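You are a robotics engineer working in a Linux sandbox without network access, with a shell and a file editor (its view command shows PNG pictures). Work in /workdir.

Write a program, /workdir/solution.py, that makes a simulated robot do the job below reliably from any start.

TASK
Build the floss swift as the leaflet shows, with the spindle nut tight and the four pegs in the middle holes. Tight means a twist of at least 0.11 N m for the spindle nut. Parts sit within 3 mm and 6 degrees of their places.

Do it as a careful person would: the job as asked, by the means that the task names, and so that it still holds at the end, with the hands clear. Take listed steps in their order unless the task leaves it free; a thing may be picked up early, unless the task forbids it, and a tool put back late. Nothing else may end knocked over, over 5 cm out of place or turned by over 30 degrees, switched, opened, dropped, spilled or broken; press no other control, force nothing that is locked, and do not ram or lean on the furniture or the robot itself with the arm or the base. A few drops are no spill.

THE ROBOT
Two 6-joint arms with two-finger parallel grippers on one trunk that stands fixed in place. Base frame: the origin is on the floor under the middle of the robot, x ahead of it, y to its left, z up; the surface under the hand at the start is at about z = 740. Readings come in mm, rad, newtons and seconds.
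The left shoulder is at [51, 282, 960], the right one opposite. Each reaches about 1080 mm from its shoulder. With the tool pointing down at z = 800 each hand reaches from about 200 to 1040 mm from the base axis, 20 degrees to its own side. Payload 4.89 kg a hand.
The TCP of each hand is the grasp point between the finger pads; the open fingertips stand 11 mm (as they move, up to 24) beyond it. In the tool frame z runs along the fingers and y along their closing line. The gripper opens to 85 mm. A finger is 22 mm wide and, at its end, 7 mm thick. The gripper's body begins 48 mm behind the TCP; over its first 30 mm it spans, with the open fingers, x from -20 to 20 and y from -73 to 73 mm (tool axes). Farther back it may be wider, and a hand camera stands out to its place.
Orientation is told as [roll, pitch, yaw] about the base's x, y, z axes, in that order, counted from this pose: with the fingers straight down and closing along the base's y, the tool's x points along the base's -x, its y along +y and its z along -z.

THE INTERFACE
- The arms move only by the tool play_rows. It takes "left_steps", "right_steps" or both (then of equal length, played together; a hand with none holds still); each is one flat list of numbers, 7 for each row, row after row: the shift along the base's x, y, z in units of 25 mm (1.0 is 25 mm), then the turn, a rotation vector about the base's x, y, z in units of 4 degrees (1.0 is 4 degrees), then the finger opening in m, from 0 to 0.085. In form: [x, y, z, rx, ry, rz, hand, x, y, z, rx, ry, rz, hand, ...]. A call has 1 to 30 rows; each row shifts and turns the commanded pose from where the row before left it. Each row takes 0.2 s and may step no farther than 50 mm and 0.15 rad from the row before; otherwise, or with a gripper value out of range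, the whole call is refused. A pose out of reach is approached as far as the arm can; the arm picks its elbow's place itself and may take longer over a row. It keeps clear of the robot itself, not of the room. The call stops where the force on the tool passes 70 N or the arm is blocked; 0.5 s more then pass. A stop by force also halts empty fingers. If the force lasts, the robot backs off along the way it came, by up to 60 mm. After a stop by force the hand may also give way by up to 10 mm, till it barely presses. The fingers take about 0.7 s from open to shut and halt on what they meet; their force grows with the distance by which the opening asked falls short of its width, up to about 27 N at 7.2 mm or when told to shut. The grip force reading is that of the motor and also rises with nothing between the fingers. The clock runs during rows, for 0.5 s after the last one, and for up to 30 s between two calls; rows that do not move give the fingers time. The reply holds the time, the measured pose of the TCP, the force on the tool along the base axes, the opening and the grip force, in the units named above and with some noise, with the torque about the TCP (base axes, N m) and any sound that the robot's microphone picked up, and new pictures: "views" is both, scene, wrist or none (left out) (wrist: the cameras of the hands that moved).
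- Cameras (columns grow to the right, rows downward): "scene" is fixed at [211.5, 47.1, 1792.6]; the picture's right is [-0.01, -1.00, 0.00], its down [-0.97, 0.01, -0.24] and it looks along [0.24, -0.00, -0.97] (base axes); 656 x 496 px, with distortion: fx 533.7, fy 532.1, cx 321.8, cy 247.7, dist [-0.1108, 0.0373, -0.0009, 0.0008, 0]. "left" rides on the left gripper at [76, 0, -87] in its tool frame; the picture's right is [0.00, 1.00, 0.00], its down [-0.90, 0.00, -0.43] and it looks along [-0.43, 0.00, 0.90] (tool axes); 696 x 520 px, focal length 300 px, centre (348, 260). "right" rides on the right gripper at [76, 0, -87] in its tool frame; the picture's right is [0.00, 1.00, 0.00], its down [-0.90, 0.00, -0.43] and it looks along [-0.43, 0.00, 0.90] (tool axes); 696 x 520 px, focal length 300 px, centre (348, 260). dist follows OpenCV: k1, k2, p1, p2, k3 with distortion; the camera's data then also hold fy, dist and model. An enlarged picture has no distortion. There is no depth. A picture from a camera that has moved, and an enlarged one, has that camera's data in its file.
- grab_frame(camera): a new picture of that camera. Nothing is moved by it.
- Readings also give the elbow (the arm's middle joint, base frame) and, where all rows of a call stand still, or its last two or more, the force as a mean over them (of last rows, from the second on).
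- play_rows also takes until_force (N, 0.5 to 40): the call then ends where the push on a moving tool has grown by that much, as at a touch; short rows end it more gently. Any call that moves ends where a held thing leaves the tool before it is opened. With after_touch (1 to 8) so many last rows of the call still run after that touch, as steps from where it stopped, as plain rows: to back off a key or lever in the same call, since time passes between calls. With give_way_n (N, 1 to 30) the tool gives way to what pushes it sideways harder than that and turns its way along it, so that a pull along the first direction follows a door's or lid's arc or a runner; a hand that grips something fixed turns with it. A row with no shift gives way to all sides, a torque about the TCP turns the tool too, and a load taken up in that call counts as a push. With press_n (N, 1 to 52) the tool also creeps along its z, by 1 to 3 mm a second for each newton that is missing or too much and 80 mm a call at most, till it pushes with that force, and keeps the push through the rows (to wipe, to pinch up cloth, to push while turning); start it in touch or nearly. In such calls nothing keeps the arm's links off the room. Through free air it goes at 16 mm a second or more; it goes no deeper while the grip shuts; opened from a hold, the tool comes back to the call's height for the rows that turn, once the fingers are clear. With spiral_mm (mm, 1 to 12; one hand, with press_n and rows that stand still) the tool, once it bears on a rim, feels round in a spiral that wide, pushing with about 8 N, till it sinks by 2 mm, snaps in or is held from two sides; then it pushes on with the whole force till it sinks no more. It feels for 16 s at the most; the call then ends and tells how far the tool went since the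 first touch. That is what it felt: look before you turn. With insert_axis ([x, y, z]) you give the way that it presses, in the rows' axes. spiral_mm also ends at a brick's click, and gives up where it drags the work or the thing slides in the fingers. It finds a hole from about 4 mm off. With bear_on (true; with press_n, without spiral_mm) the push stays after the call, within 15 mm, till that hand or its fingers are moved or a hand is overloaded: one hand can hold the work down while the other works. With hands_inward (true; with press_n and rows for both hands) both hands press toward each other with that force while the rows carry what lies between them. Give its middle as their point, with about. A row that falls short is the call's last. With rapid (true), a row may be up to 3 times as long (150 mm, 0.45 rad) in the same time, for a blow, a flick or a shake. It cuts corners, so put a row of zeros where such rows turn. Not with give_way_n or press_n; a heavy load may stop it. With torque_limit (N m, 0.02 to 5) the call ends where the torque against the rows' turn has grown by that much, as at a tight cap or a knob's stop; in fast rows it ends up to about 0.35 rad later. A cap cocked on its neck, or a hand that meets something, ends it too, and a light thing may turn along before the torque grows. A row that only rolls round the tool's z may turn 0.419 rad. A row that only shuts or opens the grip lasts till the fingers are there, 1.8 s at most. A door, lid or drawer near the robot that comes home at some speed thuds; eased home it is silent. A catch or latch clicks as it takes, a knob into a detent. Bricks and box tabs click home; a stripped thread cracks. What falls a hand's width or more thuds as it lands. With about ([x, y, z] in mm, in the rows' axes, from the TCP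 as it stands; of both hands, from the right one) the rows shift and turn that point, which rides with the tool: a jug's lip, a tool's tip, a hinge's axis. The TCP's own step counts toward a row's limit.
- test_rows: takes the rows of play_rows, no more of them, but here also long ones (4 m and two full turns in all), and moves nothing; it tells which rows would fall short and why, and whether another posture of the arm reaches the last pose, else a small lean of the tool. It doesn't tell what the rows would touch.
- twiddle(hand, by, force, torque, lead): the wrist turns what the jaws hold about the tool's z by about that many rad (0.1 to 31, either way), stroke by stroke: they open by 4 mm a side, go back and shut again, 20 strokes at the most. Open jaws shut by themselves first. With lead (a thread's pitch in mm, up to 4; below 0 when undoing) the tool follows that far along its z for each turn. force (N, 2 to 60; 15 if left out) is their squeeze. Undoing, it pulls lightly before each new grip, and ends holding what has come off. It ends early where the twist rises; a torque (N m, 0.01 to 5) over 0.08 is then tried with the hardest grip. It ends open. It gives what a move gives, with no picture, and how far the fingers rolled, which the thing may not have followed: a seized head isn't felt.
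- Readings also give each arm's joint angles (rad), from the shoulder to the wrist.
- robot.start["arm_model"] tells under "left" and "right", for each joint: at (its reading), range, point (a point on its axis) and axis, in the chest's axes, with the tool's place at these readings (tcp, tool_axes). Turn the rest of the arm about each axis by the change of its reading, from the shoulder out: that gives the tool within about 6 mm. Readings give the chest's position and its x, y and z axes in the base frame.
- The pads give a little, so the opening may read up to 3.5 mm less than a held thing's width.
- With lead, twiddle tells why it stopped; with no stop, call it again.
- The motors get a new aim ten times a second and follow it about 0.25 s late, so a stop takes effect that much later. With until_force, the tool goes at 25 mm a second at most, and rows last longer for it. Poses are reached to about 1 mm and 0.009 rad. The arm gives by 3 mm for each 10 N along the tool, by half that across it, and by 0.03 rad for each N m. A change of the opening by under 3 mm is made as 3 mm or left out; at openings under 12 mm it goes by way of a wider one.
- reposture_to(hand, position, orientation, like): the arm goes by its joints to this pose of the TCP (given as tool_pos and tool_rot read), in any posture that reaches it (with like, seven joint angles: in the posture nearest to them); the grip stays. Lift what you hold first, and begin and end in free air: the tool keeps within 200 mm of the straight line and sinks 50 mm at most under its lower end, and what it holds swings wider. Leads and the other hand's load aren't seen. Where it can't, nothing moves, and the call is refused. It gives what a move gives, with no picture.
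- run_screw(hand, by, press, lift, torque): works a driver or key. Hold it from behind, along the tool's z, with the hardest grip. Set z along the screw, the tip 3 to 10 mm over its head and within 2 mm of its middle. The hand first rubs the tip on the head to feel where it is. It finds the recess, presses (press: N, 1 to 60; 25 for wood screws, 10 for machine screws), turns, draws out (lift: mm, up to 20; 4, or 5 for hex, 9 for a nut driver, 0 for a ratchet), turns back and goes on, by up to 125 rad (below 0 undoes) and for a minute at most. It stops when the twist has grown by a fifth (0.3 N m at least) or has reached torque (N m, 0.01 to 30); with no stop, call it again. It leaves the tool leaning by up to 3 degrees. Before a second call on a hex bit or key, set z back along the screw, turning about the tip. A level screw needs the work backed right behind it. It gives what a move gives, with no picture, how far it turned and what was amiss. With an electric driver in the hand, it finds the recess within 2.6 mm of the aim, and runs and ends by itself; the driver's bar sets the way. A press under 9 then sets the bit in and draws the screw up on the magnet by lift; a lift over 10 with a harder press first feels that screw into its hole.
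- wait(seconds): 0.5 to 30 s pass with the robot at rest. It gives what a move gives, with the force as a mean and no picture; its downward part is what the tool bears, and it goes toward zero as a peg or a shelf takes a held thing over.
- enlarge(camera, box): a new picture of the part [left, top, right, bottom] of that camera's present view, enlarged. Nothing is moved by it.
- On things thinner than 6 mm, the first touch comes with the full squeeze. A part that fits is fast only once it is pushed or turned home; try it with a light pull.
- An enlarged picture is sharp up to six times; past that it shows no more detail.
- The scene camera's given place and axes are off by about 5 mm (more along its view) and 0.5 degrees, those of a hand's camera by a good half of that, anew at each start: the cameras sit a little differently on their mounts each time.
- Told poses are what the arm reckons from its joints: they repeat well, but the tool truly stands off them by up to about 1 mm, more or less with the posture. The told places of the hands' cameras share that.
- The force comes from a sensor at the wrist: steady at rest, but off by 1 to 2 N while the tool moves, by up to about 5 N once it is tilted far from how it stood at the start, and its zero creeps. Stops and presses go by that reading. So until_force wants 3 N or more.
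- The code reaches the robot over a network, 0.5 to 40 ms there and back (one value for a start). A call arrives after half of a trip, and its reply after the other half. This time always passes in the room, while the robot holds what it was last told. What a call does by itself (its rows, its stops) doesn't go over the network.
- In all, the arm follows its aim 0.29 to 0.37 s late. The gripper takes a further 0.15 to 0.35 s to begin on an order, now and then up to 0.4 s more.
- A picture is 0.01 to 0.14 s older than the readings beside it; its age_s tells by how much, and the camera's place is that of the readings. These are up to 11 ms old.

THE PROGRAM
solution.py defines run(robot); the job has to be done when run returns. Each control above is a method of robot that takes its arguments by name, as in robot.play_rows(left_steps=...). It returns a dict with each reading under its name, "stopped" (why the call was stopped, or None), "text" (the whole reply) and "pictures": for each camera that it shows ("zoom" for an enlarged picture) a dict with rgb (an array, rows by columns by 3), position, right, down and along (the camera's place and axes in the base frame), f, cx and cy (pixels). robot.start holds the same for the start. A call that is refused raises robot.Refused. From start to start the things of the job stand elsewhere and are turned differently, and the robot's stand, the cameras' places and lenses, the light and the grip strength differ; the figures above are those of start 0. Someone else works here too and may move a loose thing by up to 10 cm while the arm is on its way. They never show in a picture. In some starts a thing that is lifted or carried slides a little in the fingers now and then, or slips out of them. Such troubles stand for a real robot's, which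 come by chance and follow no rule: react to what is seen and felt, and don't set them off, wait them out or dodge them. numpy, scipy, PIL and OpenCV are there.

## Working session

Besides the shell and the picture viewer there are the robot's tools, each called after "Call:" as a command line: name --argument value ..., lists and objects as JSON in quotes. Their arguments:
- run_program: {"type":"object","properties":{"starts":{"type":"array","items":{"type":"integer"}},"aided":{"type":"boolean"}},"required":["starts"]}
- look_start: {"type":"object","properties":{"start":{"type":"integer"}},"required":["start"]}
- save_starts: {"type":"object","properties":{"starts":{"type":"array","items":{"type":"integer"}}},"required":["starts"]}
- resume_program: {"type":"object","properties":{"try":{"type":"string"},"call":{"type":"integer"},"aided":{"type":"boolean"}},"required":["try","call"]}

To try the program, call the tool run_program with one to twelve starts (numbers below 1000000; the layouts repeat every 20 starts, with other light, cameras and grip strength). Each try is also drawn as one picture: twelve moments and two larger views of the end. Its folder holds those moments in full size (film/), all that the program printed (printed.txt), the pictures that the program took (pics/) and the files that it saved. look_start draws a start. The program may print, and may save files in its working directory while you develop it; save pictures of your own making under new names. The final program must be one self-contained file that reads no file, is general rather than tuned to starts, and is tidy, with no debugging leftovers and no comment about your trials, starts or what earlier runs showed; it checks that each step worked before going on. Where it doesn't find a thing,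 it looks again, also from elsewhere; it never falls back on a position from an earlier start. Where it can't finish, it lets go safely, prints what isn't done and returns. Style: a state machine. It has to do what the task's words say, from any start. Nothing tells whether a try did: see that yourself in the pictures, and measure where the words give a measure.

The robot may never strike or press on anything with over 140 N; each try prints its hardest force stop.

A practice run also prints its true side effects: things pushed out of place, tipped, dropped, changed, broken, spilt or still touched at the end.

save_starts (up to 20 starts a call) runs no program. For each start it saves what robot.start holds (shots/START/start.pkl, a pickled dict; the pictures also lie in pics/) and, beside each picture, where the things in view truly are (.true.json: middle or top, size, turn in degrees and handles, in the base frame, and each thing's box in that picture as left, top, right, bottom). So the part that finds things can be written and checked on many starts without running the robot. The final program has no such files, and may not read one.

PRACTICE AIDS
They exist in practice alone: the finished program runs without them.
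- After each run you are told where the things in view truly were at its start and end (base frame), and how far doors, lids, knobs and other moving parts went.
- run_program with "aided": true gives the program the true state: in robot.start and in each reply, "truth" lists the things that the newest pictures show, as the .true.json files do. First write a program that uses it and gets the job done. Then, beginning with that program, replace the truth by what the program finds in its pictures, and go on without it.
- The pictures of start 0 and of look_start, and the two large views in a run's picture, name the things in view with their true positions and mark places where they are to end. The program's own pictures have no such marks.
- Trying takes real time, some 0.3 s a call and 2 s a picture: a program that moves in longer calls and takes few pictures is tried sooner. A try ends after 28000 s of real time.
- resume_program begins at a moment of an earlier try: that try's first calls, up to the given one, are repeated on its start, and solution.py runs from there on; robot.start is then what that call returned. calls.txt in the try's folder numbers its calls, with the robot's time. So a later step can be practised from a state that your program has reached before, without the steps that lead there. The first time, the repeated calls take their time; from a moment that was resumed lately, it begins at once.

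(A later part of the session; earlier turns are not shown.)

```bash
cd /workdir; ls; ls runs | tail -30; wc -l src/*.py; cat src/a_geometry.py src/b_models.py
```

```text
dev
dump.py
dump.txt
pics
runs
shots
solution.py
src
start0
028_start5
029_start5
030_start5
031_start10
031_start11
031_start13
031_start2
031_start4
031_start6
031_start7
031_start8
032_start13
033_start13
034_start12
034_start14
034_start15
034_start16
034_start17
034_start18
034_start19
034_start9
035_start19
036_start0
036_start1
036_start12
036_start14
036_start18
036_start19
036_start3
036_start5
  176 src/a_geometry.py
  180 src/b_models.py
  202 src/c_vision.py
  137 src/d_finding.py
  167 src/e_hand.py
  153 src/f_planning.py
  622 src/g_builder.py
 1637 total
"""Builds the floss swift: feet, hub, washers, arms, spindle nut and four pegs.

Lengths are in mm and angles in rad; a pose is a 4 x 4 matrix. Every part is found by fitting
the edges of its model to pictures of the hand cameras, and a state machine does the steps.
"""
from collections import Counter, namedtuple
from functools import lru_cache

import cv2
import numpy as np
from scipy.spatial.transform import Rotation

# ---------------------------------------------------------------------------------- geometry

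X, Y, Z = np.eye(3)
DEGREE = np.pi / 180
norm = np.linalg.norm


def pose(place=(0, 0, 0), turn=(0, 0, 0)):
    """The pose at a place, turned by a rotation vector."""
    matrix = np.eye(4)
    matrix[:3, :3] = cv2.Rodrigues(np.array(turn, float))[0]
    matrix[:3, 3] = place
    return matrix


def inverse(matrix):
    return np.linalg.inv(matrix)


def carry(matrix, points):
    return np.asarray(points, float) @ matrix[:3, :3].T + matrix[:3, 3]


def nudged(matrix, shift=(0, 0, 0), turn=(0, 0, 0), about=None):
    """The pose turned about a point (its own origin by default), then shifted."""
    about = matrix[:3, 3] if about is None else np.asarray(about, float)
    return pose(about + shift, turn) @ pose(-about) @ matrix


def raised(matrix, height):
    return nudged(matrix, height * Z)


def turn_between(first, second):
    return Rotation.from_matrix(second[:3, :3] @ first[:3, :3].T).as_rotvec()


def swing(first, second):
    """The shortest turn that takes one direction to another."""
    axis = np.cross(first, second)
    return unit(axis) * np.arctan2(norm(axis), np.dot(first, second))


def unit(vectors):
    return vectors / np.maximum(norm(vectors, axis=-1, keepdims=True), 1e-9)


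def wrap(angle, period=2 * np.pi):
    return (angle + period / 2) % period - period / 2


def ramp(values, low, high):
    return np.clip((values - low) / (high - low), 0, 1)


def level(angle):
    """The level direction at an angle from x."""
    return np.array([np.cos(angle), np.sin(angle), 0])


def heading(matrix):
    return np.arctan2(matrix[1, 0], matrix[0, 0])


def lean(matrix):
    """The angle between a pose's z axis and the vertical, either way up."""
    return np.arccos(min(1.0, abs(matrix[2, 2])))


def levelled(matrix):
    """The pose with its z axis made vertical, the way up that it is."""
    return nudged(matrix, turn=swing(matrix[:3, 2], np.copysign(Z, matrix[2, 2])))


class Solids:
    """A set of boxes and cylinders, each with a pose and half sizes."""

    def __init__(self, poses=(), halves=(), rounds=()):
        self.poses = np.array(poses, float).reshape(-1, 4, 4)
        self.halves = np.array(halves, float).reshape(-1, 3)
        self.rounds = np.array(rounds, bool)

    def __add__(self, other):
        return Solids(np.r_[self.poses, other.poses], np.r_[self.halves, other.halves],
                      np.r_[self.rounds, other.rounds])

    def __iter__(self):
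        return (Solids(*each) for each in zip(self.poses, self.halves, self.rounds[:, None]))

    def at(self, matrix):
        return Solids(matrix @ self.poses, self.halves, self.rounds)

    def only(self, keep):
        return Solids(self.poses[keep], self.halves[keep], self.rounds[keep])

    def near(self, points, reach):
        """Those that may come within reach of the points."""
        middle = (points.max(0) + points.min(0)) / 2
        return self.only(self.distances(middle[None])[:, 0] < norm(points - middle, axis=1).max() + reach)

    def tops(self):
        return self.poses[:, 2, 3] + (np.abs(self.poses[:, 2, :3]) * self.halves).sum(1)

    def local(self, points):
        return (points[None] - self.poses[:, None, :3, 3]) @ self.poses[:, :3, :3]

    def distances(self, points):
        """Signed distances, a row for each solid and a column for each point."""
        local = self.local(points)
        beyond = np.abs(local) - self.halves[:, None]
        tubes = local[self.rounds]
        beyond[self.rounds, :, 0] = np.hypot(tubes[..., 0], tubes[..., 1]) - self.halves[self.rounds, :1]
        beyond[self.rounds, :, 1] = -1e3
        outside = np.maximum(beyond, 0)
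        return np.sqrt(np.einsum('spk,spk->sp', outside, outside)) + np.minimum(beyond.max(2), 0)

    def clearance(self, points, enough=30.0):
        return self.near(points, enough).distances(points).min(initial=enough)

    def hide(self, eye, points, grow=0.0):
        """Which points lie behind one of the solids, seen from the eye."""
        start = self.local(eye[None])
        ray = self.local(points) - start + 1e-9
        halves = self.halves[:, None] + grow
        first, second = (-halves - start) / ray, (halves - start) / ray
        enter, leave = np.minimum(first, second).max(2), np.maximum(first, second).min(2)
        start, ray = start[self.rounds, :, :2], ray[self.rounds, :, :2]
        speed = (ray ** 2).sum(2)
        middle = -(start * ray).sum(2) / speed
        square = middle ** 2 - ((start ** 2).sum(2) - halves[self.rounds, :, 0] ** 2) / speed
        half = np.sqrt(np.maximum(square, 0))
        enter[self.rounds] = np.maximum(enter[self.rounds], middle - half)
        leave[self.rounds] = np.minimum(leave[self.rounds], middle + half)
        return ((enter < leave) & (enter < 1) & (leave > 0)).any(0)

    def skin(self, spacing):
        """Points spread over the surfaces."""
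        points = []
        for matrix, half, is_round in zip(self.poses, self.halves, self.rounds):
            counts = np.maximum(2 + is_round, np.ceil(2 * half / spacing).astype(int) + 1)
            grid = np.stack(np.meshgrid(*[np.linspace(-1, 1, n) for n in counts]), -1).reshape(-1, 3)
            grid = grid[np.abs(grid).max(1) > 0.999]
            if is_round:
                grid[:, :2] = unit(grid[:, :2]) * np.abs(grid[:, :2]).max(1, keepdims=True)
            points.append(carry(matrix, grid * half))
        return np.concatenate(points)


def box(xs, ys, zs):
    spans = np.array([xs, ys, zs], float)
    return Solids(pose(spans.mean(1)), np.ptp(spans, axis=1) / 2, [False])


def tube(radius, zs, x=0.0, y=0.0):
    return Solids(pose((x, y, np.mean(zs))), (radius, radius, np.ptp(zs) / 2), [True])


def link(first, second, thickness, half_width):
    """A box between two points of the y-z plane."""
    first, second = np.r_[0.0, first], np.r_[0.0, second]
    return Solids(pose((first + second) / 2, swing(Z, unit(second - first))),
                  (half_width, thickness / 2, norm(second - first) / 2 + thickness / 3), [False])


# ------------------------------------------------------------------------------------ models

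def line(first, second, spacing=3.0):
    """An edge: rows of a point and the edge's direction there."""
    first, second = np.array(first, float), np.array(second, float)
    count = max(4, int(norm(second - first) / spacing))
    points = first + np.outer(np.linspace(0, 1, count + 2)[1:-1], second - first)
    return np.c_[points, np.tile(unit(second - first), (count, 1))]


def ring(radius, z, x=0.0, y=0.0):
    angle = np.linspace(0, 2 * np.pi, int(14 + 1.5 * radius), endpoint=False)
    cos, sin = np.cos(angle), np.sin(angle)
    return np.c_[x + radius * cos, y + radius * sin, z + 0 * cos, -sin, cos, 0 * cos]


def box_edges(xs, ys, zs, spacing):
    """The level edges of a box."""
    return ([line((xs[0], y, z), (xs[1], y, z), spacing) for y in ys for z in zs]
            + [line((x, ys[0], z), (x, ys[1], z), spacing) for x in xs for z in zs])


class Shape:
    """A rigid thing: its solids, its sharp edges, and the flanks of what is turned about its z."""

    def __init__(self, name, tint, solids, edges, flanks=(), width=0.0, bulk=None):
        self.name, self.tint, self.solids, self.width = name, tint, solids, width
        self.edges, self.flanks = edges, flanks
        self.bulk = solids if bulk is None else bulk
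        self.points = self.bulk.skin(max(5.0, np.max(self.bulk.halves) / 20))
        self.is_round = bool(self.bulk.rounds.all())
        self.height = np.ptp(self.points[:, 2])

    def outline(self, eye):
        """Samples of all edges as seen from the eye, and the number of each one's edge."""
        edges = list(self.edges)
        bearing, reach = np.arctan2(eye[1], eye[0]), np.hypot(eye[0], eye[1])
        for (r0, z0), (r1, z1) in self.flanks:
            cos = (r0 + (r1 - r0) * (eye[2] - z0) / (z1 - z0)) / max(reach, 1e-6)
            if abs(cos) < 0.9:
                for angle in bearing + np.arccos(cos) * np.array([-1, 1]):
                    edges.append(line(r0 * level(angle) + z0 * Z, r1 * level(angle) + z1 * Z, 2.0))
        return np.concatenate(edges), np.repeat(np.arange(len(edges)), [len(e) for e in edges])


def bar_parts(length, width, height, notch, holes):
    """Solids and edges of a bar along x with a half-lap notch in its top."""
    end, side, top, lip = length / 2, width / 2, height / 2, notch / 2 + NOTCH_CHAMFER
    sides = (-side, side)
    solids = box((-end, end), sides, (-top, 0))
    edges = [line((-end, y, -top), (end, y, -top)) for y in sides]
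    edges += [line((-notch / 2, y, 0), (notch / 2, y, 0)) for y in sides]
    for way in (-1, 1):
        solids += box((way * notch / 2, way * end), sides, (-top, top))
        edges += [line((way * lip, y, top), (way * end, y, top)) for y in sides]
        edges += [line((way * end, y, -top), (way * end, y, top)) for y in sides]
        edges += [line((way * x, -side, z), (way * x, side, z))
                  for x, z in ((end, -top), (end, top), (lip, top), (notch / 2, 0))]
    edges += [ring(4.25 if x else 4.4, z, x) for x in holes for z in (-top, top if x else 0)]
    return solids, edges


def disc(name, tint, radius, height, chamfer, bore):
    top = height / 2
    edges = [ring(r, way * z) for way in (-1, 1)
             for r, z in ((radius, top - chamfer), (radius - chamfer, top), (bore, top))]
    flank = ((radius, chamfer - top), (radius, top - chamfer))
    solids = tube(radius, (chamfer - top, top - chamfer)) + tube(radius - chamfer, (-top, top))
    return Shape(name, tint, solids, edges, [flank], 2 * radius)


def spindle_foot():
    solids, edges = bar_parts(220, 40, 18, 40.3, ())
    rod = tube(4, (0, SHOULDER)) + tube(3, (SHOULDER, TIP - 1))
    edges += [ring(3.9, SHOULDER + 0.3), ring(2.05, TIP + 0.2)]
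    flanks = [((4, 2), (4, SHOULDER - 1)), ((3, SHOULDER), (3, TIP - 1))]
    return Shape('spindle foot', 'wood', solids + rod, edges, flanks, 40, solids)


def feet():
    """The spindle foot with the cross foot on it."""
    edges = [np.c_[carry(CROSSWISE, edge[:, :3]), edge[:, 3:] @ CROSSWISE[:3, :3].T] for edge in CROSS_FOOT.edges]
    return Shape('feet', 'wood', SPINDLE_FOOT.solids + CROSS_FOOT.solids.at(CROSSWISE),
                 SPINDLE_FOOT.edges + edges, SPINDLE_FOOT.flanks)


def nut():
    """A knurled head on a collar."""
    head, collar = ((12.8, -3), (12.8, 6)), ((7, -7), (7, -3))
    solids = tube(12.7, (-3, 6.2)) + tube(12.05, (-3, 7)) + tube(7, (-7, -3))
    edges = [ring(12.05, 7), ring(4.42, 7), ring(12.7, -3), ring(7, -7), ring(3.45, -7)]
    return Shape('spindle nut', 'brass', solids, edges, [head, collar], 25.4)


def peg():
    stem, body, head = ((3.9, -38.3), (3.95, -25.5)), ((7.5, -25.5), (7.5, 26.5)), ((9.38, 26.6), (9.62, 33))
    solids = (tube(3.95, (-38, -25.5)) + tube(2.7, (-39.5, -38)) + tube(7.45, (-25.5, 26.5))
              + tube(9.1, (26.5, 35)) + tube(7.85, (35, 38.5)))
    edges = [ring(*stem[0]), ring(*body[0]), ring(*head[0]), ring(7.95, 38.5)]
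    return Shape('peg', 'purple', solids, edges, [stem, body, head], 18.6)


def board():
    """The board with its peg rack and pins, about the middle of the rack."""
    plate, rack = ((-155, 155), (-175, 565), (-17, -8)), ((-110.5, 110.5), (-15, 15), (-8, 8))
    pins = [tube(r, (-8, top), x, -80) for x in (-5, 75) for r, top in ((8, 1), (4, 6))]
    solids = sum(pins, box(*plate) + box(*rack) + tube(4, (-8, 0), -90, -80))
    edges = box_edges(*plate, 12.0) + box_edges(*rack, 6.0)
    return Shape('board', 'wood', solids, edges, bulk=box(*rack))


NOTCH_CHAMFER = 1.5
SHOULDER, TIP = 66.0, 75.0          # heights on the spindle, from the middle of its foot
PEG_HOLE = 98.0                     # from the spindle to an arm's middle hole
PEG_STEM = 14.0
PEG_TIP = -39.5 * Z
TABLE_TOP = 740.0
OVER = pose(turn=np.pi * X)
AROUND = pose(turn=np.pi * Z)
CROSSWISE = pose(turn=90 * DEGREE * Z) @ OVER

BOARD = board()
SPINDLE_FOOT = spindle_foot()
CROSS_FOOT = Shape('cross foot', 'wood', *bar_parts(220, 40, 18, 40.3, (0,)), width=40)
FEET = feet()
ARM = Shape('arm', 'wood', *bar_parts(270, 30, 16, 30.3, (-122, -98, -74, 0, 74, 98, 122)), width=30)
HUB = disc('hub', 'wood', 19.92, 30, 1.0, 5.15)
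WASHER = disc('washer', 'white', 15, 5, 0.4, 4.85)
NUT = nut()
PEG = peg()
TABLE = box((0, 1500), (-1500, 1500), (TABLE_TOP - 40, TABLE_TOP))


def fingertip(opening):
    """How far the fingertips stand beyond the TCP."""
    return 10.8 + np.sqrt(57.49 ** 2 - (37 - (85.3 - opening) / 2) ** 2) - 44


@lru_cache(maxsize=None)
def gripper(opening):
    """The solids of a hand in its tool frame."""
    tip, half = fingertip(opening), opening / 2
    solids = tube(37.5, (-150, -63)) + box((-11, 11), (-19, 19), (-63, -48.6))
    for way in (-1, 1):
        inner, outer = (way * (half + 7.5), tip - 45), (way * (half + 25.5), tip - 51)
        solids += box((-11, 11), (way * half, way * (half + 7)), (tip - 37.4, tip - 2))
        solids += box((-9, 9), (way * half, way * (half + 7)), (tip - 2, tip))
        solids += box((-8, 8), (way * (half + 7), way * (half + 14)), (tip - 45, tip - 6.5))
        solids += link(inner, outer, 14, 13.5)
        solids += link((way * 13.2, -77.5), inner, 12, 19.5)
        solids += link((way * (55 + 0.15 * opening), -63 - 0.28 * opening), outer, 13, 19.5)
    return solids


@lru_cache(maxsize=None)
def hand_points(opening):
    """Points on a hand, on its camera and on its wrist, in the tool frame."""
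    behind = box((30, 105), (-26, 26), (-122, -72)) + tube(50, (-300, -150))
    points = np.r_[gripper(opening).skin(7.0), behind.skin(16.0)]
    return points[(gripper(opening) + behind).distances(points).min(0) > -1]


def hand_marks(opening):
    """The edges of the finger pads and of the palm that a hand's own camera sees."""
    tip, edges = fingertip(opening), []
    for way in (-1, 1):
        face, rubber, back = way * (opening / 2 + np.array([0, 1.5, 6.56]))
        edges += [line(*ends, spacing) for *ends, spacing in (
            ((-10.95, face, tip - 34), (-10.95, face, tip - 5), 2),
            ((-6, face, tip), (6, face, tip), 1.5),
            ((10.95, rubber, tip - 29), (10.95, rubber, tip - 5), 2),
            ((10.95, back, tip - 25), (10.95, back, tip - 5), 2),
            ((10.13, face, tip - 2.27), (10.13, back, tip - 2.27), 0.8),
            ((10.95, rubber, tip - 37.4), (10.95, back - 2 * way, tip - 37.4), 0.6),
            ((10.25, way * 7.86, -48.66), (10.25, way * 18.48, -48.66), 1),
            ((10.14, 0, -50.71), (10.25, way * 7.86, -48.66), 0.8),
            ((10.25, way * 18.48, -48.66), (11.35, way * 18.48, -51.66), 0.6))]
    return Shape('hand', None, tube(37.5, (-150, -140)), edges)
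```

```bash
cd /workdir; cat src/g_builder.py
```

```text
# ----------------------------------------------------------------------------------- the job

Step = namedtuple('Step', 'name shape base seat')
FOOT, CROSS, LOWER, UPPER, TOP = 'spindle foot', 'cross foot', 'lower arm', 'upper arm', 'spindle nut'
STEPS = [Step(CROSS, CROSS_FOOT, FOOT, CROSSWISE),
         Step('hub', HUB, FOOT, pose(24 * Z)),
         Step('lower washer', WASHER, FOOT, pose(41.5 * Z)),
         Step(LOWER, ARM, FOOT, pose(52 * Z)),
         Step(UPPER, ARM, LOWER, CROSSWISE),
         Step('upper washer', WASHER, FOOT, pose(62.5 * Z)),
         Step(TOP, NUT, FOOT, pose(73 * Z)),
         Step('first peg', PEG, UPPER, OVER @ pose((PEG_HOLE, 0, 33.5))),
         Step('second peg', PEG, UPPER, OVER @ pose((-PEG_HOLE, 0, 33.5))),
         Step('third peg', PEG, LOWER, pose((PEG_HOLE, 0, 33.5))),
         Step('fourth peg', PEG, LOWER, pose((-PEG_HOLE, 0, 33.5)))]
PEG_STEPS = STEPS[-4:]

SURE = 0.52                         # merit of a fit that is believed
PATIENCE = 10                       # setbacks in one step before the job is given up
THREAD = 6.0                        # how far the nut runs down, at 1 mm a turn
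BEARING = 4.5                       # how far the hand pushes down on the nut to keep the swift still
SNUG, TIGHT, TIGHT_ENOUGH = 0.1, 0.2, (0.175, 0.16, 0.135)      # N m
LOOKOUTS = ((-35, 220, 280), (70, 250, 300), (-90, 480, 330), (60, 480, 330), (-130, 200, 330))


class Builder:
    """The state machine: each state is a method that gives the next one."""

    def __init__(self, robot):
        self.robot = robot
        self.left, self.right = Hand(robot, 'left'), Hand(robot, 'right')
        self.hand = self.left                   # the one at work
        self.board = None
        self.room = self.area = TABLE           # what to keep clear of; where parts may lie
        self.built, self.loose, self.doubted = {}, [], []
        self.thing = None                       # the part that is to be taken next
        self.last_left = None                   # a part that was left somewhere, unconfirmed
        self.choice = None                      # the planned grasp or placing
        self.depth = 0.0                        # how far the load goes in
        self.run_down = 0.0                     # turns that the nut has been given
        self.setbacks = Counter()

    def run(self):
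        state = self.locate
        while state:
            try:
                state = state()
            except (Setback, self.robot.Refused) as trouble:
                state = None if state == self.give_up else self.setback(trouble)

    def setback(self, reason):
        name = self.step.name if self.step else 'last look'
        print(f'{name}: {reason}')
        self.setbacks[name] += 1
        return self.recover if self.setbacks[name] < PATIENCE else self.give_up

    # What is known

    @property
    def step(self):
        return next((step for step in STEPS if step.name not in self.built), None)

    @property
    def foot(self):
        return self.built[FOOT]

    @property
    def idle_hand(self):
        return self.left if self.hand is self.right else self.right

    @property
    def askew(self):
        """How far the arms are turned from standing over the feet."""
        return wrap(heading(self.built[LOWER].at) - heading(self.foot.at), np.pi)

    def things(self, *without):
        return [thing for thing in (self.board, *self.built.values(), *self.loose)
                if thing and thing not in without]

    def carried(self):
        return [hand.held for hand in (self.left, self.right) if hand.load]

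    def obstacles(self, *without):
        return solids_of(self.things(*without)) + self.room

    def seat(self, step):
        return levelled(self.built[step.base].at @ step.seat)

    def is_seated(self, step, at):
        seat = self.seat(step)
        off, turn = at[:3, 3] - seat[:3, 3], turn_between(seat, at)
        is_square = lean(at) < 8 * DEGREE and (step.shape.is_round or at[2, 2] * seat[2, 2] > 0
                                               and abs(wrap(turn[2], np.pi)) < 8 * DEGREE)
        return is_square and norm(off[:2]) < 4 and abs(off[2]) < (6 if step.shape is PEG else 3)

    def candidates(self):
        """The loose things that would do for the next step, the handiest first."""
        seat = self.seat(self.step)
        things = [thing for thing in self.loose if thing.shape is self.step.shape]
        return sorted(things, key=lambda thing: norm(thing.place - seat[:3, 3])
                      + 500 * norm(thing.at[:3, 2] - seat[:3, 2]) * (thing.shape in (ARM, PEG)))

    # Keeping that up to date

    def fit(self, thing, views, starts, reach, slack):
        """Fits a thing anew near the starts, or raises a setback."""
        others = solids_of(self.things(thing) + self.carried())
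        fit = match(views, thing.shape, starts, reach, slack, others, axes=thing.at[:3, :3])
        if fit.merit < SURE:
            raise Setback(f'the {thing.shape.name} is not where it was expected')
        return fit.at

    def shift(self, name, at):
        """Notes a built part's new pose. The others go along, but arms and feet turn each on their own."""
        before = self.built[name].at
        spins = {other: part.shape in (ARM, PEG) for other, part in self.built.items()}
        for other, part in self.built.items():
            part.at = (at @ inverse(before) @ part.at if spins[other] == spins[name]
                       else nudged(part.at, at[:3, 3] - before[:3, 3]))

    def refit_arm(self, name, views, span=12):
        """Fits an arm, which turns freely on the spindle and rocks a little."""
        arm = self.built[name]
        starts = [nudged(levelled(arm.at), turn=yaw * DEGREE * Z) for yaw in range(-span, span + 1, 2)]
        self.shift(name, self.fit(arm, views, starts, 7.0, (3, 3, 0.5, 0.5, 0.5, 3)))

    def refit_swift(self, views, span=18):
        """Fits the feet and the spindle; once arms hide much of them, these tell where the middle is."""
        reach, slack, enough = 8.0, LYING_FLAT, SURE
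        if LOWER in self.built:
            self.refit_arm(LOWER, views, span if UPPER in self.built else 2 * span)
            self.foot.at[:2, 3] = self.built[LOWER].place[:2]
            reach, slack, enough = 0.0, (0.4, 0.4, *LYING_FLAT[2:]), 0.3
        feet = [self.built[name] for name in (FOOT, CROSS) if name in self.built]
        shape, span = (FEET, span) if CROSS in self.built else (SPINDLE_FOOT, 2 * span)
        starts = [nudged(self.foot.at, turn=yaw * DEGREE * Z) for yaw in range(-span, span + 1, 2)]
        fit = match(views, shape, starts, reach, slack, solids_of(self.things(*feet) + self.carried()))
        if fit.merit < enough:
            raise Setback('the feet are not where they were expected')
        self.shift(FOOT, fit.at)

    def refit_load(self, view):
        """Sees how the load lies in the fingers now; gives whether it was made out."""
        hand = self.hand
        held, pads = hand.held, carry(hand.tool, 12 * Z)
        for pitches in ((0, -5, 5, -11, 11), (-16, 16, -22, 22, -30, 30, -40, 40)):
            starts = [nudged(held.at, drop * Z, pitch * DEGREE * hand.tool[:3, 1], pads)
                      for drop in (0, -4, -8, 4, 8) for pitch in pitches]
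            fit = match([view], held.shape, starts, 7.0, (3, 1, 3, 1, 5, 1), Solids(), 5, hand.tool[:3, :3])
            if fit.merit > SURE:
                hand.load.at = inverse(hand.tool) @ fit.at
                return True
        return False

    def confirm(self, step, views):
        """Counts a step as done if its part is seen in its place, else as not done; gives which."""
        self.built.pop(step.name, None)
        part = Thing(step.shape, self.seat(step))
        try:
            at = self.fit(part, views, [raised(part.at, rise) for rise in (0, 4, 8)], 3.0, (1, 1, 3, 2, 2, 3))
        except Setback:
            return False
        if self.is_seated(step, at):
            self.adopt(step, at)
        return step.name in self.built

    def adopt(self, step, at):
        """Counts a step as done, with its part seen in the given pose."""
        seat = self.seat(step)
        turn = wrap(heading(at) - heading(seat), np.pi) if step.name == LOWER else 0
        self.built[step.name] = Thing(step.shape, nudged(seat, turn=turn * Z))

    def update_swift(self, views):
        """Finds the swift again, even where it has been pushed away, and sees which pegs are in it."""
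        try:
            self.refit_swift(views, 44)
        except Setback:
            name = LOWER if LOWER in self.built else FOOT
            top, shifts = self.built[name], range(-100, 101, 40)
            span = 44 if (UPPER if name == LOWER else CROSS) in self.built else 88
            starts = [nudged(top.at, (x, y, 0), yaw * DEGREE * Z) for x in shifts for y in shifts
                      for yaw in range(-span, span + 1, 4)]
            fit = match(views, top.shape, starts, 21.0, LYING_FLAT, solids_of(self.carried()), 4)
            if fit.merit < SURE:
                raise
            self.shift(name, fit.at)
            self.refit_swift(views, 44)
        for step in PEG_STEPS if TOP in self.built else ():
            self.confirm(step, views)

    # Ways

    def travel(self, hand, goal):
        hand.move(*route(hand, goal, self.obstacles()))

    def post(self, hand, ahead, aside, height):
        """A pose on a hand's own side of the board's middle."""
        middle = carry(self.board.at, 195 * Y) * (1, 1, 0)
        return attitude(middle + (ahead, hand.side * aside, TABLE_TOP + height), 0)

    def park(self, hand):
        self.travel(hand, self.post(hand, -80, 430, 300))

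    def use(self, hand):
        """Makes a hand the working one and gets the other out of its way."""
        self.hand = hand
        if abs(self.idle_hand.aim[1, 3] - self.foot.place[1]) < 330:
            self.park(self.idle_hand)

    def withdraw(self, hand, height=TABLE_TOP + 155):
        """Straight up, until the fingertips or the load are over everything."""
        lowest = carry(hand.aim, body_points(hand))[:, 2].min()
        hand.move(raised(hand.aim, max(0, height - lowest)), pace=CARRYING)

    def take_hold(self, choice):
        """Comes down on a thing and shuts the fingers on it."""
        hand = self.hand
        hand.grip = choice.opening
        hand.reckon()
        self.travel(hand, raised(choice.tool, 26))
        if hand.feel(choice.tool) > 3:
            raise Setback('the fingers met something on the way down')
        hand.set_fingers(0)
        if not -3.5 < hand.opening - choice.width < 2:
            hand.set_fingers(choice.opening)
            raise Setback('the fingers did not shut on the part')

    def wind(self, angle, sink, spin, **limits):
        """Turns the hand about the spindle while it sinks; gives False if a limit ended that."""
        hand, count = self.hand, int(abs(angle) / spin) + 1
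        return hand.play([nudged(hand.aim, -sink * share * Z, angle * share * Z, self.foot.place)
                          for share in np.arange(1, count + 1) / count], **limits)

    # States: finding things

    def locate(self):
        """Calibrates the cameras and finds the board by its rack of pegs."""
        unsure = hands = [self.left, self.right]
        for ahead in (500, 650, 380):
            for hand in hands:
                above = attitude((ahead, 20 + 200 * hand.side, TABLE_TOP + 360), 0)
                hand.move(raised(hand.aim, max(0, above[2, 3] - hand.aim[2, 3])), above)
            unsure = [hand for hand in unsure if not hand.calibrate()]
            views = [hand.look() for hand in hands]
            areas = (tube(130, (0, 2000), *place[:2]) for view in views[::-1]
                     for place, _, score in spots(view, PEG, [], TABLE, 1) if score > 0.6)
            board = next((board for area in areas for board in search(views, [BOARD], [], area)), None)
            if board and not unsure:
                self.board = Thing(BOARD, refine(views, BOARD, board.at, LYING_FLAT, Solids(), 3.0).at)
                back = self.board.solids.skin(1000.0)[:, 0].max()
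                leaflet = box((0, 200), (-1000, 1000), (70, 340)).at(pose((back + 18, 0, TABLE_TOP), 36 * DEGREE * Y))
                self.room = TABLE + leaflet
                self.area = box((0, back + 70), self.board.place[1] + np.array([-700, 900]), (0, 2000))
                return self.survey
        raise Setback('the board is not to be seen')

    def survey(self):
        """Looks over the table, from further places until the part for the next step is seen."""
        remembered, hands = solids_of(self.loose), (self.hand, self.idle_hand)
        self.loose = [self.last_left] if self.last_left and not self.hand.load else []
        is_fresh = False
        for lookout in LOOKOUTS:
            for hand in hands:
                hand.grip = hand.grip if hand.load else WIDE_OPEN
                hand.move(*route(hand, self.post(hand, *lookout), self.obstacles() + remembered))
            views = [hand.look() for hand in hands]
            try:
                if FOOT not in self.built:
                    self.built.update((FOOT, foot) for foot in search(views, [SPINDLE_FOOT], self.things(), self.area))
                elif not is_fresh:
                    self.update_swift(views)
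            except Setback:
                continue
            is_fresh = FOOT in self.built
            if is_fresh:
                wanted = Counter(step.shape for step in STEPS if step.name not in self.built)
                wanted.subtract(thing.shape for thing in self.loose + self.carried())
                self.loose += search(views, sorted(wanted.elements(), key=lambda shape: shape.is_round),
                                     self.things() + self.carried() + self.doubted, self.area)
                if self.hand.load or not self.step or self.candidates():
                    return self.choose
        self.doubted = []
        raise Setback('the part is nowhere to be seen' if is_fresh else 'the spindle is nowhere to be seen')

    def choose(self):
        """Decides what comes next."""
        if self.hand.load:
            self.use(self.hand)
            return self.align
        if self.step in (PEG_STEPS[0], None) and abs(self.askew) > (2 if self.step else 4) * DEGREE:
            return self.true_up
        if not self.step:
            return self.finish
        if not self.candidates():
            return self.survey
        self.thing, self.last_left = self.candidates()[0], None
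        self.use(self.left if self.thing.place[1] > self.foot.place[1] + 20 else self.right)
        return self.approach

    # States: taking a part

    def approach(self):
        """Measures the part from two places, the second right over it, and plans the grasp."""
        hand, thing, step = self.hand, self.thing, self.step
        hand.grip = min(thing.shape.width + 22, WIDE_OPEN)
        yaw = 0 if thing.shape.is_round else wrap(heading(thing.at), np.pi)
< truncated lines 307-310 >
...        goal = raised(goal, 10)
        views = []
        for _ in range(4):
            self.travel(hand, goal)
            views[1:] = [hand.look(thing.points)]
            self.measure(thing, views)
            off = thing.place - self.seat(step)[:3, 3]
            if thing.shape is NUT and norm(off[:2]) < 4:
                self.loose.remove(thing)
                self.run_down = THREAD - np.clip(off[2] - 0.8, 0, THREAD)
                return self.screw
            if self.is_seated(step, thing.at):
                self.loose.remove(thing)
                self.adopt(step, thing.at)
                return self.choose
            holds = round_holds(thing) if thing.shape.is_round else bar_holds(thing, (36, 52, 70))
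            self.choice = best_choice(hand, grasps(holds), self.obstacles(thing), thing.solids)
            if not self.choice:
                return self.shove
            goal, hand.grip = raised(self.choice.tool, 38), self.choice.opening
            if len(views) == 2 and norm(goal[:3, 3] - hand.aim[:3, 3]) < 15 and norm(turn_between(goal, hand.aim)) < 0.3:
                break
        return self.pick

    def measure(self, thing, views):
        """Fits a loose thing, whichever way it lies, and the bars close by it."""
        starts = [raised(thing.at, rise) for rise in (0, -3, 3, -7, 7)]
        if thing.shape in (HUB, NUT, WASHER):
            starts += resting(views[0].eye, thing.place, thing.shape, postures(thing.shape, False)[0],
                              self.obstacles(thing))
        elif not thing.shape.is_round:
            starts += [start @ OVER for start in starts]
        slack = (5, 5, 5, 6, 6, 3)
        try:
            thing.at = self.fit(thing, views, starts, 10.0, slack)
        except Setback:
            views[:] = [self.hand.look()]
            found = search(views, [thing.shape], self.things(thing), tube(120, (0, 2000), *thing.place[:2]))
            if not found:
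                self.doubted += [thing] * thing.shape.is_round
                raise
            thing.at = found[0].at
        for other in self.loose:
            if other is not thing and not other.shape.is_round and other.solids.clearance(thing.points) < 28:
                other.at = self.fit(other, views, [other.at], 5.0, (3, 3, 1, 0.5, 0.5, 2))

    def pick(self):
        """Grips the part and lifts it."""
        hand, thing = self.hand, self.thing
        self.take_hold(self.choice)
        self.loose.remove(thing)
        hold = inverse(hand.tool) @ thing.at
        hand.load = Thing(thing.shape, nudged(hold, -hold[1, 3] * Y))
        hand.move(raised(hand.aim, 25), pace=8.0)
        if hand.opening < self.choice.width - 4:
            raise Setback(f'the {thing.shape.name} slipped out of the fingers')
        return self.align

    def shove(self):
        """Drags a part that is hemmed in to where there is more room, with the fingertips on its top."""
        hand, thing = self.hand, self.thing
        way = way_out(thing, self.obstacles(thing))
        top = thing.place * (1, 1, 0) + (thing.points[:, 2].max() + fingertip(0) + 1) * Z
        touches = [Choice(abs(yaw) / 2, attitude(top, yaw), 0, 0) for yaw in YAWS]
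        choice = best_choice(hand, touches, self.obstacles(thing))
        if not choice:
            self.doubted.append(thing)
            raise Setback(f'there is no room for the fingers at the {thing.shape.name}')
        hand.set_fingers(0)
        self.travel(hand, raised(choice.tool, 8))
        hand.feel(raised(choice.tool, -12))
        hand.move(raised(hand.aim, -2.5))
        hand.play(hand.path(hand.aim, nudged(hand.aim, way), 4.0), until_force=15.0)
        hand.move(raised(hand.aim, 20))
        return self.setback(f'the {thing.shape.name} had to be moved to make room for the fingers')

    def set_down(self):
        """Puts the load on a free spot of the board, to be taken anew."""
        hand, obstacles = self.hand, self.obstacles()
        places = [carry(self.board.at, (x, 195 + hand.side * y, -8)) for x in range(-100, 61, 40)
                  for y in range(90, 331, 40)]
        high, low = (obstacles.only(obstacles.tops() > TABLE_TOP + height) for height in (45, 12))
        places.sort(key=lambda place: -high.clearance(place[None], 160) - 2 * low.clearance(place[None], 50))
        choice = best_choice(hand, layings(hand, places[self.setbacks[self.step.name]:][:6], obstacles), obstacles)
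        if not choice:
            raise Setback(f'there is no place to put the {hand.load.shape.name} down')
        self.travel(hand, raised(choice.tool, 25))
        hand.feel(choice.tool, 3.0)
        part = hand.held
        hand.let_go(choice.opening)
        self.loose.append(part)
        self.withdraw(hand)
        return self.setback(f'the {part.shape.name} sat badly in the fingers and was put down')

    # States: fitting a part

    def plan_placing(self):
        """Chooses how the load goes to its seat; gives whether there is a way."""
        hand, step = self.hand, self.step
        seat, radial = self.seat(step), None
        if step.shape is PEG:
            radial, depth = unit((seat[:3, 3] - self.foot.place) * (1, 1, 0)), PEG_STEM
        else:
            depth = self.foot.place[2] + TIP - seat[2, 3] + step.shape.height / 2
        for short in {NUT: [THREAD - 0.5], PEG: [0.3]}.get(step.shape, [0.7, 1.7, 3.0]):
            choices = placings(hand, raised(seat, short), hand.opening, radial)
            self.choice, self.depth = best_choice(hand, choices, self.obstacles()), depth - short
            if self.choice:
                return True
        return False

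    def entry(self):
        """The hole or the spindle's tip that the next part goes onto."""
        if self.step.shape is PEG:
            return carry(self.seat(self.step), -25.5 * Z)
        return carry(self.foot.at, TIP * Z)

    def align(self):
        """Carries the load close to its seat, measures the two in one picture and lines them up."""
        hand, step = self.hand, self.step
        if not self.plan_placing():
            return self.set_down
        marks = self.entry() + ring(5.0, 0)[:, :3]
        self.travel(hand, viewpoint(hand, raised(self.choice.tool, self.depth + 12), marks, self.obstacles()))
        held = hand.held
        core = held.points[norm((held.points - held.place)[:, :2], axis=1) < 45]
        views = [hand.look(np.r_[core, self.entry() + ring(22.0, 0)[:, :3]]), hand.look()]
        if not self.refit_load(views[0]):
            return self.set_down
        if step.base == FOOT:
            self.refit_swift(views)
        else:
            self.refit_arm(step.base, views)
        if not self.plan_placing():
            return self.set_down
        hand.reckon()
        over = raised(self.choice.tool, self.depth + 4)
        hand.move(raised(over, max(4, hand.aim[2, 3] - over[2, 3])), over, pace=12.0)
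        hand.steady(over, self.entry() + 4 * Z)
        return self.insert_peg if step.shape is PEG else self.thread

    def thread(self):
        """Lowers the load over the spindle, trying a little to the sides where it catches."""
        hand, step, goal = self.hand, self.step, self.choice.tool
        self.last_left = Thing(step.shape, raised(self.seat(step), THREAD * (step.shape is NUT)))
        for count in range(1, 9):
            left = hand.feel(goal)
            if 1.8 < left < 7 and self.refit_load(hand.look(hand.held.points)):
                left = min(left, hand.held.place[2] - self.last_left.place[2] - 0.7)
            if left <= 1.8:
                return self.start_nut if step.shape is NUT else self.release
            aside = 0.5 * np.sqrt(count) * level(2.4 * count)
            hand.move(raised(hand.aim, 2), nudged(goal, aside + (hand.tool[2, 3] - goal[2, 3] + 2) * Z))
        raise Setback('the part did not go down the spindle')

    def sight_peg(self):
        """Sees where the held peg's tip is from the mouth of its hole, and how far that is pushed down."""
        hand, arm, hole = self.hand, self.built[self.step.base], self.entry()
        views = [hand.look(np.r_[hand.held.points, hole + ring(30.0, 0)[:, :3]]), hand.look()]
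        if not self.refit_load(views[0]):
            raise Setback('the peg is not to be seen in the fingers')
        down = unit(np.cross(Z, hole - arm.place))
        starts = [nudged(arm.at, turn=tilt * DEGREE * down) for tilt in (0, 2, 4, -2)]
        mouth = carry(self.fit(arm, views, starts, 2.0, (1, 1, 1, 1, 3, 2)) @ inverse(arm.at), hole)
        return carry(hand.held.at, PEG_TIP) - mouth, hole[2] - mouth[2]

    def insert_peg(self):
        """Lowers the peg bit by bit and draws it back where it tips the arm, as a jolt throws pegs out."""
        hand = self.hand
        for _ in range(30):
            off, dip = self.sight_peg()
            depth, aside = -off[2], off * (1, 1, 0)
            if dip > 0.9:
                rise = dip + (depth + 2.5 if depth < 4 else 0.5)
            elif depth > PEG_STEM - 1.2:
                return self.release
            else:
                if depth < -1:
                    hand.steady(nudged(hand.tool, -aside), carry(hand.held.at, PEG_TIP) - aside)
                rise = depth - next(stage for stage in (3.4, 5.8, 9.8, PEG_STEM - 0.2) if stage > depth + 0.9)
            hand.move(raised(hand.aim, rise), pace=1.6)
        raise Setback('the peg does not go into its hole')

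    def release(self):
        """Lets go of the part and sees that it sits in its place."""
        hand, step = self.hand, self.step
        hand.let_go(hand.opening + 13)
        points = Thing(step.shape, self.seat(step)).points
        self.withdraw(hand, max(points[:, 2].max(), self.foot.place[2] + TIP) + 15)
        if not self.confirm(step, [hand.look(points)]):
            raise Setback(f'the {step.name} is not seated')
        self.doubted, self.last_left = [], None
        return self.survey if self.step in (PEG_STEPS[0], None) else self.choose

    # States: the nut

    def start_nut(self):
        """Gives the nut its first part of a turn, as it is held."""
        hand = self.hand
        hand.load, self.run_down = None, 0.0
        hand.move(raised(hand.aim, -3))
        self.turn_nut(min(hand.roll(hand.aim) + ROLL_LIMIT, 2.0), 0.13)
        hand.move(raised(hand.aim, 3))
        return self.screw

    def regrip_nut(self):
        """Takes the nut anew, with the wrist wound back."""
        hand = self.hand
        nut = self.last_left = Thing(NUT, raised(self.seat(self.step), max(THREAD - self.run_down, 0)))
        hand.let_go(NUT.width + 13)
        grasp = attitude(nut.place + (fingertip(NUT.width) - 2.5) * Z, yaw_of(hand.aim))
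        if hand.aim[2, 3] > grasp[2, 3] + 15:
            self.travel(hand, raised(grasp, 15))
        hand.move(grasp, pace=5.0)
        self.wind(ROLL_LIMIT - hand.roll(hand.aim), 0, 0.41)
        hand.set_fingers(0)
        if abs(hand.opening - NUT.width) > 3:
            raise Setback('the nut is no longer on the spindle')

    def turn_nut(self, angle, spin, **limits):
        """Turns the gripped nut further down; gives False if a limit ended that."""
        hand = self.hand
        before = hand.roll(hand.tool)
        is_free = self.wind(-angle, angle / (2 * np.pi), spin, **limits)
        self.run_down += (before - hand.roll(hand.tool)) / (2 * np.pi)
        return is_free

    def screw(self):
        """Runs the nut down, stroke by stroke, until it is close to the spindle's shoulder."""
        hand, is_free = self.hand, True
        while is_free and self.run_down < THREAD - 0.25:
            self.regrip_nut()
            hand.move(raised(hand.aim, -BEARING))
            is_free = self.turn_nut(min(2 * np.pi * (THREAD - 0.15 - self.run_down), 2 * ROLL_LIMIT), 0.41,
                                    torque_limit=0.12)
            hand.move(raised(hand.aim, BEARING * is_free))
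        return self.tighten

    def twist_nut(self):
        """Turns the nut on in small steps until it is tight or the pads slip; gives the twist reached."""
        hand = self.hand
        self.regrip_nut()
        hand.rest()
        idle, twists, reached = hand.torque[2], [0], 0
        hand.move(raised(hand.aim, -BEARING))
        while reached < TIGHT and sum(twist > SNUG for twist in twists) < 8 and hand.roll(hand.aim) > -ROLL_LIMIT:
            self.turn_nut(0.07, 0.07)
            twists.append(hand.torque[2] - idle)
            reached = max(reached, np.mean(twists[-2:]))
        hand.move(raised(hand.aim, BEARING - 1))
        return reached

    def tighten(self):
        """Twists the nut tight; where weak pads keep slipping, a smaller margin has to do."""
        needs = list(TIGHT_ENOUGH)
        while needs and self.run_down < THREAD + 3:
            reached = self.twist_nut()
            if reached > SNUG and reached > needs.pop(0):
                return self.release
        raise Setback('the nut does not come tight')

    # States: finishing

    def true_up(self):
        """Turns the arms until they stand over the feet."""
        self.use(self.hand)
        hand, arms, turn = self.hand, [self.built[LOWER], self.built[UPPER]], -self.askew
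        hand.grip = ARM.width + 22
        self.travel(hand, attitude(self.foot.place + (15, 55 * hand.side, 195), 0))
        self.refit_arm(LOWER, [hand.look()])
        holds = [hold for arm in arms for hold in bar_holds(arm, (105, 52))]
        choice = best_choice(hand, grasps(holds), self.obstacles(*arms), solids_of(arms))
        if not choice:
            self.hand = self.idle_hand
            raise Setback('there is no room for the fingers at the arms')
        self.take_hold(choice)
        self.wind(turn, 0, 0.03)
        hand.let_go(choice.opening)
        self.shift(LOWER, nudged(self.built[LOWER].at, turn=turn * Z))
        return self.setback('the arms had to be turned to stand over the feet')

    def finish(self):
        for hand in (self.left, self.right):
            self.park(hand)
        print('The floss swift is built.')

    def get_free(self):
        """Opens the fingers unless they carry a load, and takes the hand up."""
        hand = self.hand
        hand.rest()
        if hand.grip == 0 and not (hand.load and hand.opening > 8):
            hand.let_go(hand.opening + 13)
        self.withdraw(hand)

    def recover(self):
        """Gets the working hand free, to look at everything again."""
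        if not self.board:
            return self.locate
        self.get_free()
        return self.survey

    def give_up(self):
        """Tells what is left, puts down what is held and gets out of the way."""
        print('Not done:', ', '.join(step.name for step in STEPS if step.name not in self.built) or 'the last look')
        if self.board:
            self.get_free()
            if self.hand.load:
                self.set_down()
            self.park(self.hand)


def run(robot):
    Builder(robot).run()
```

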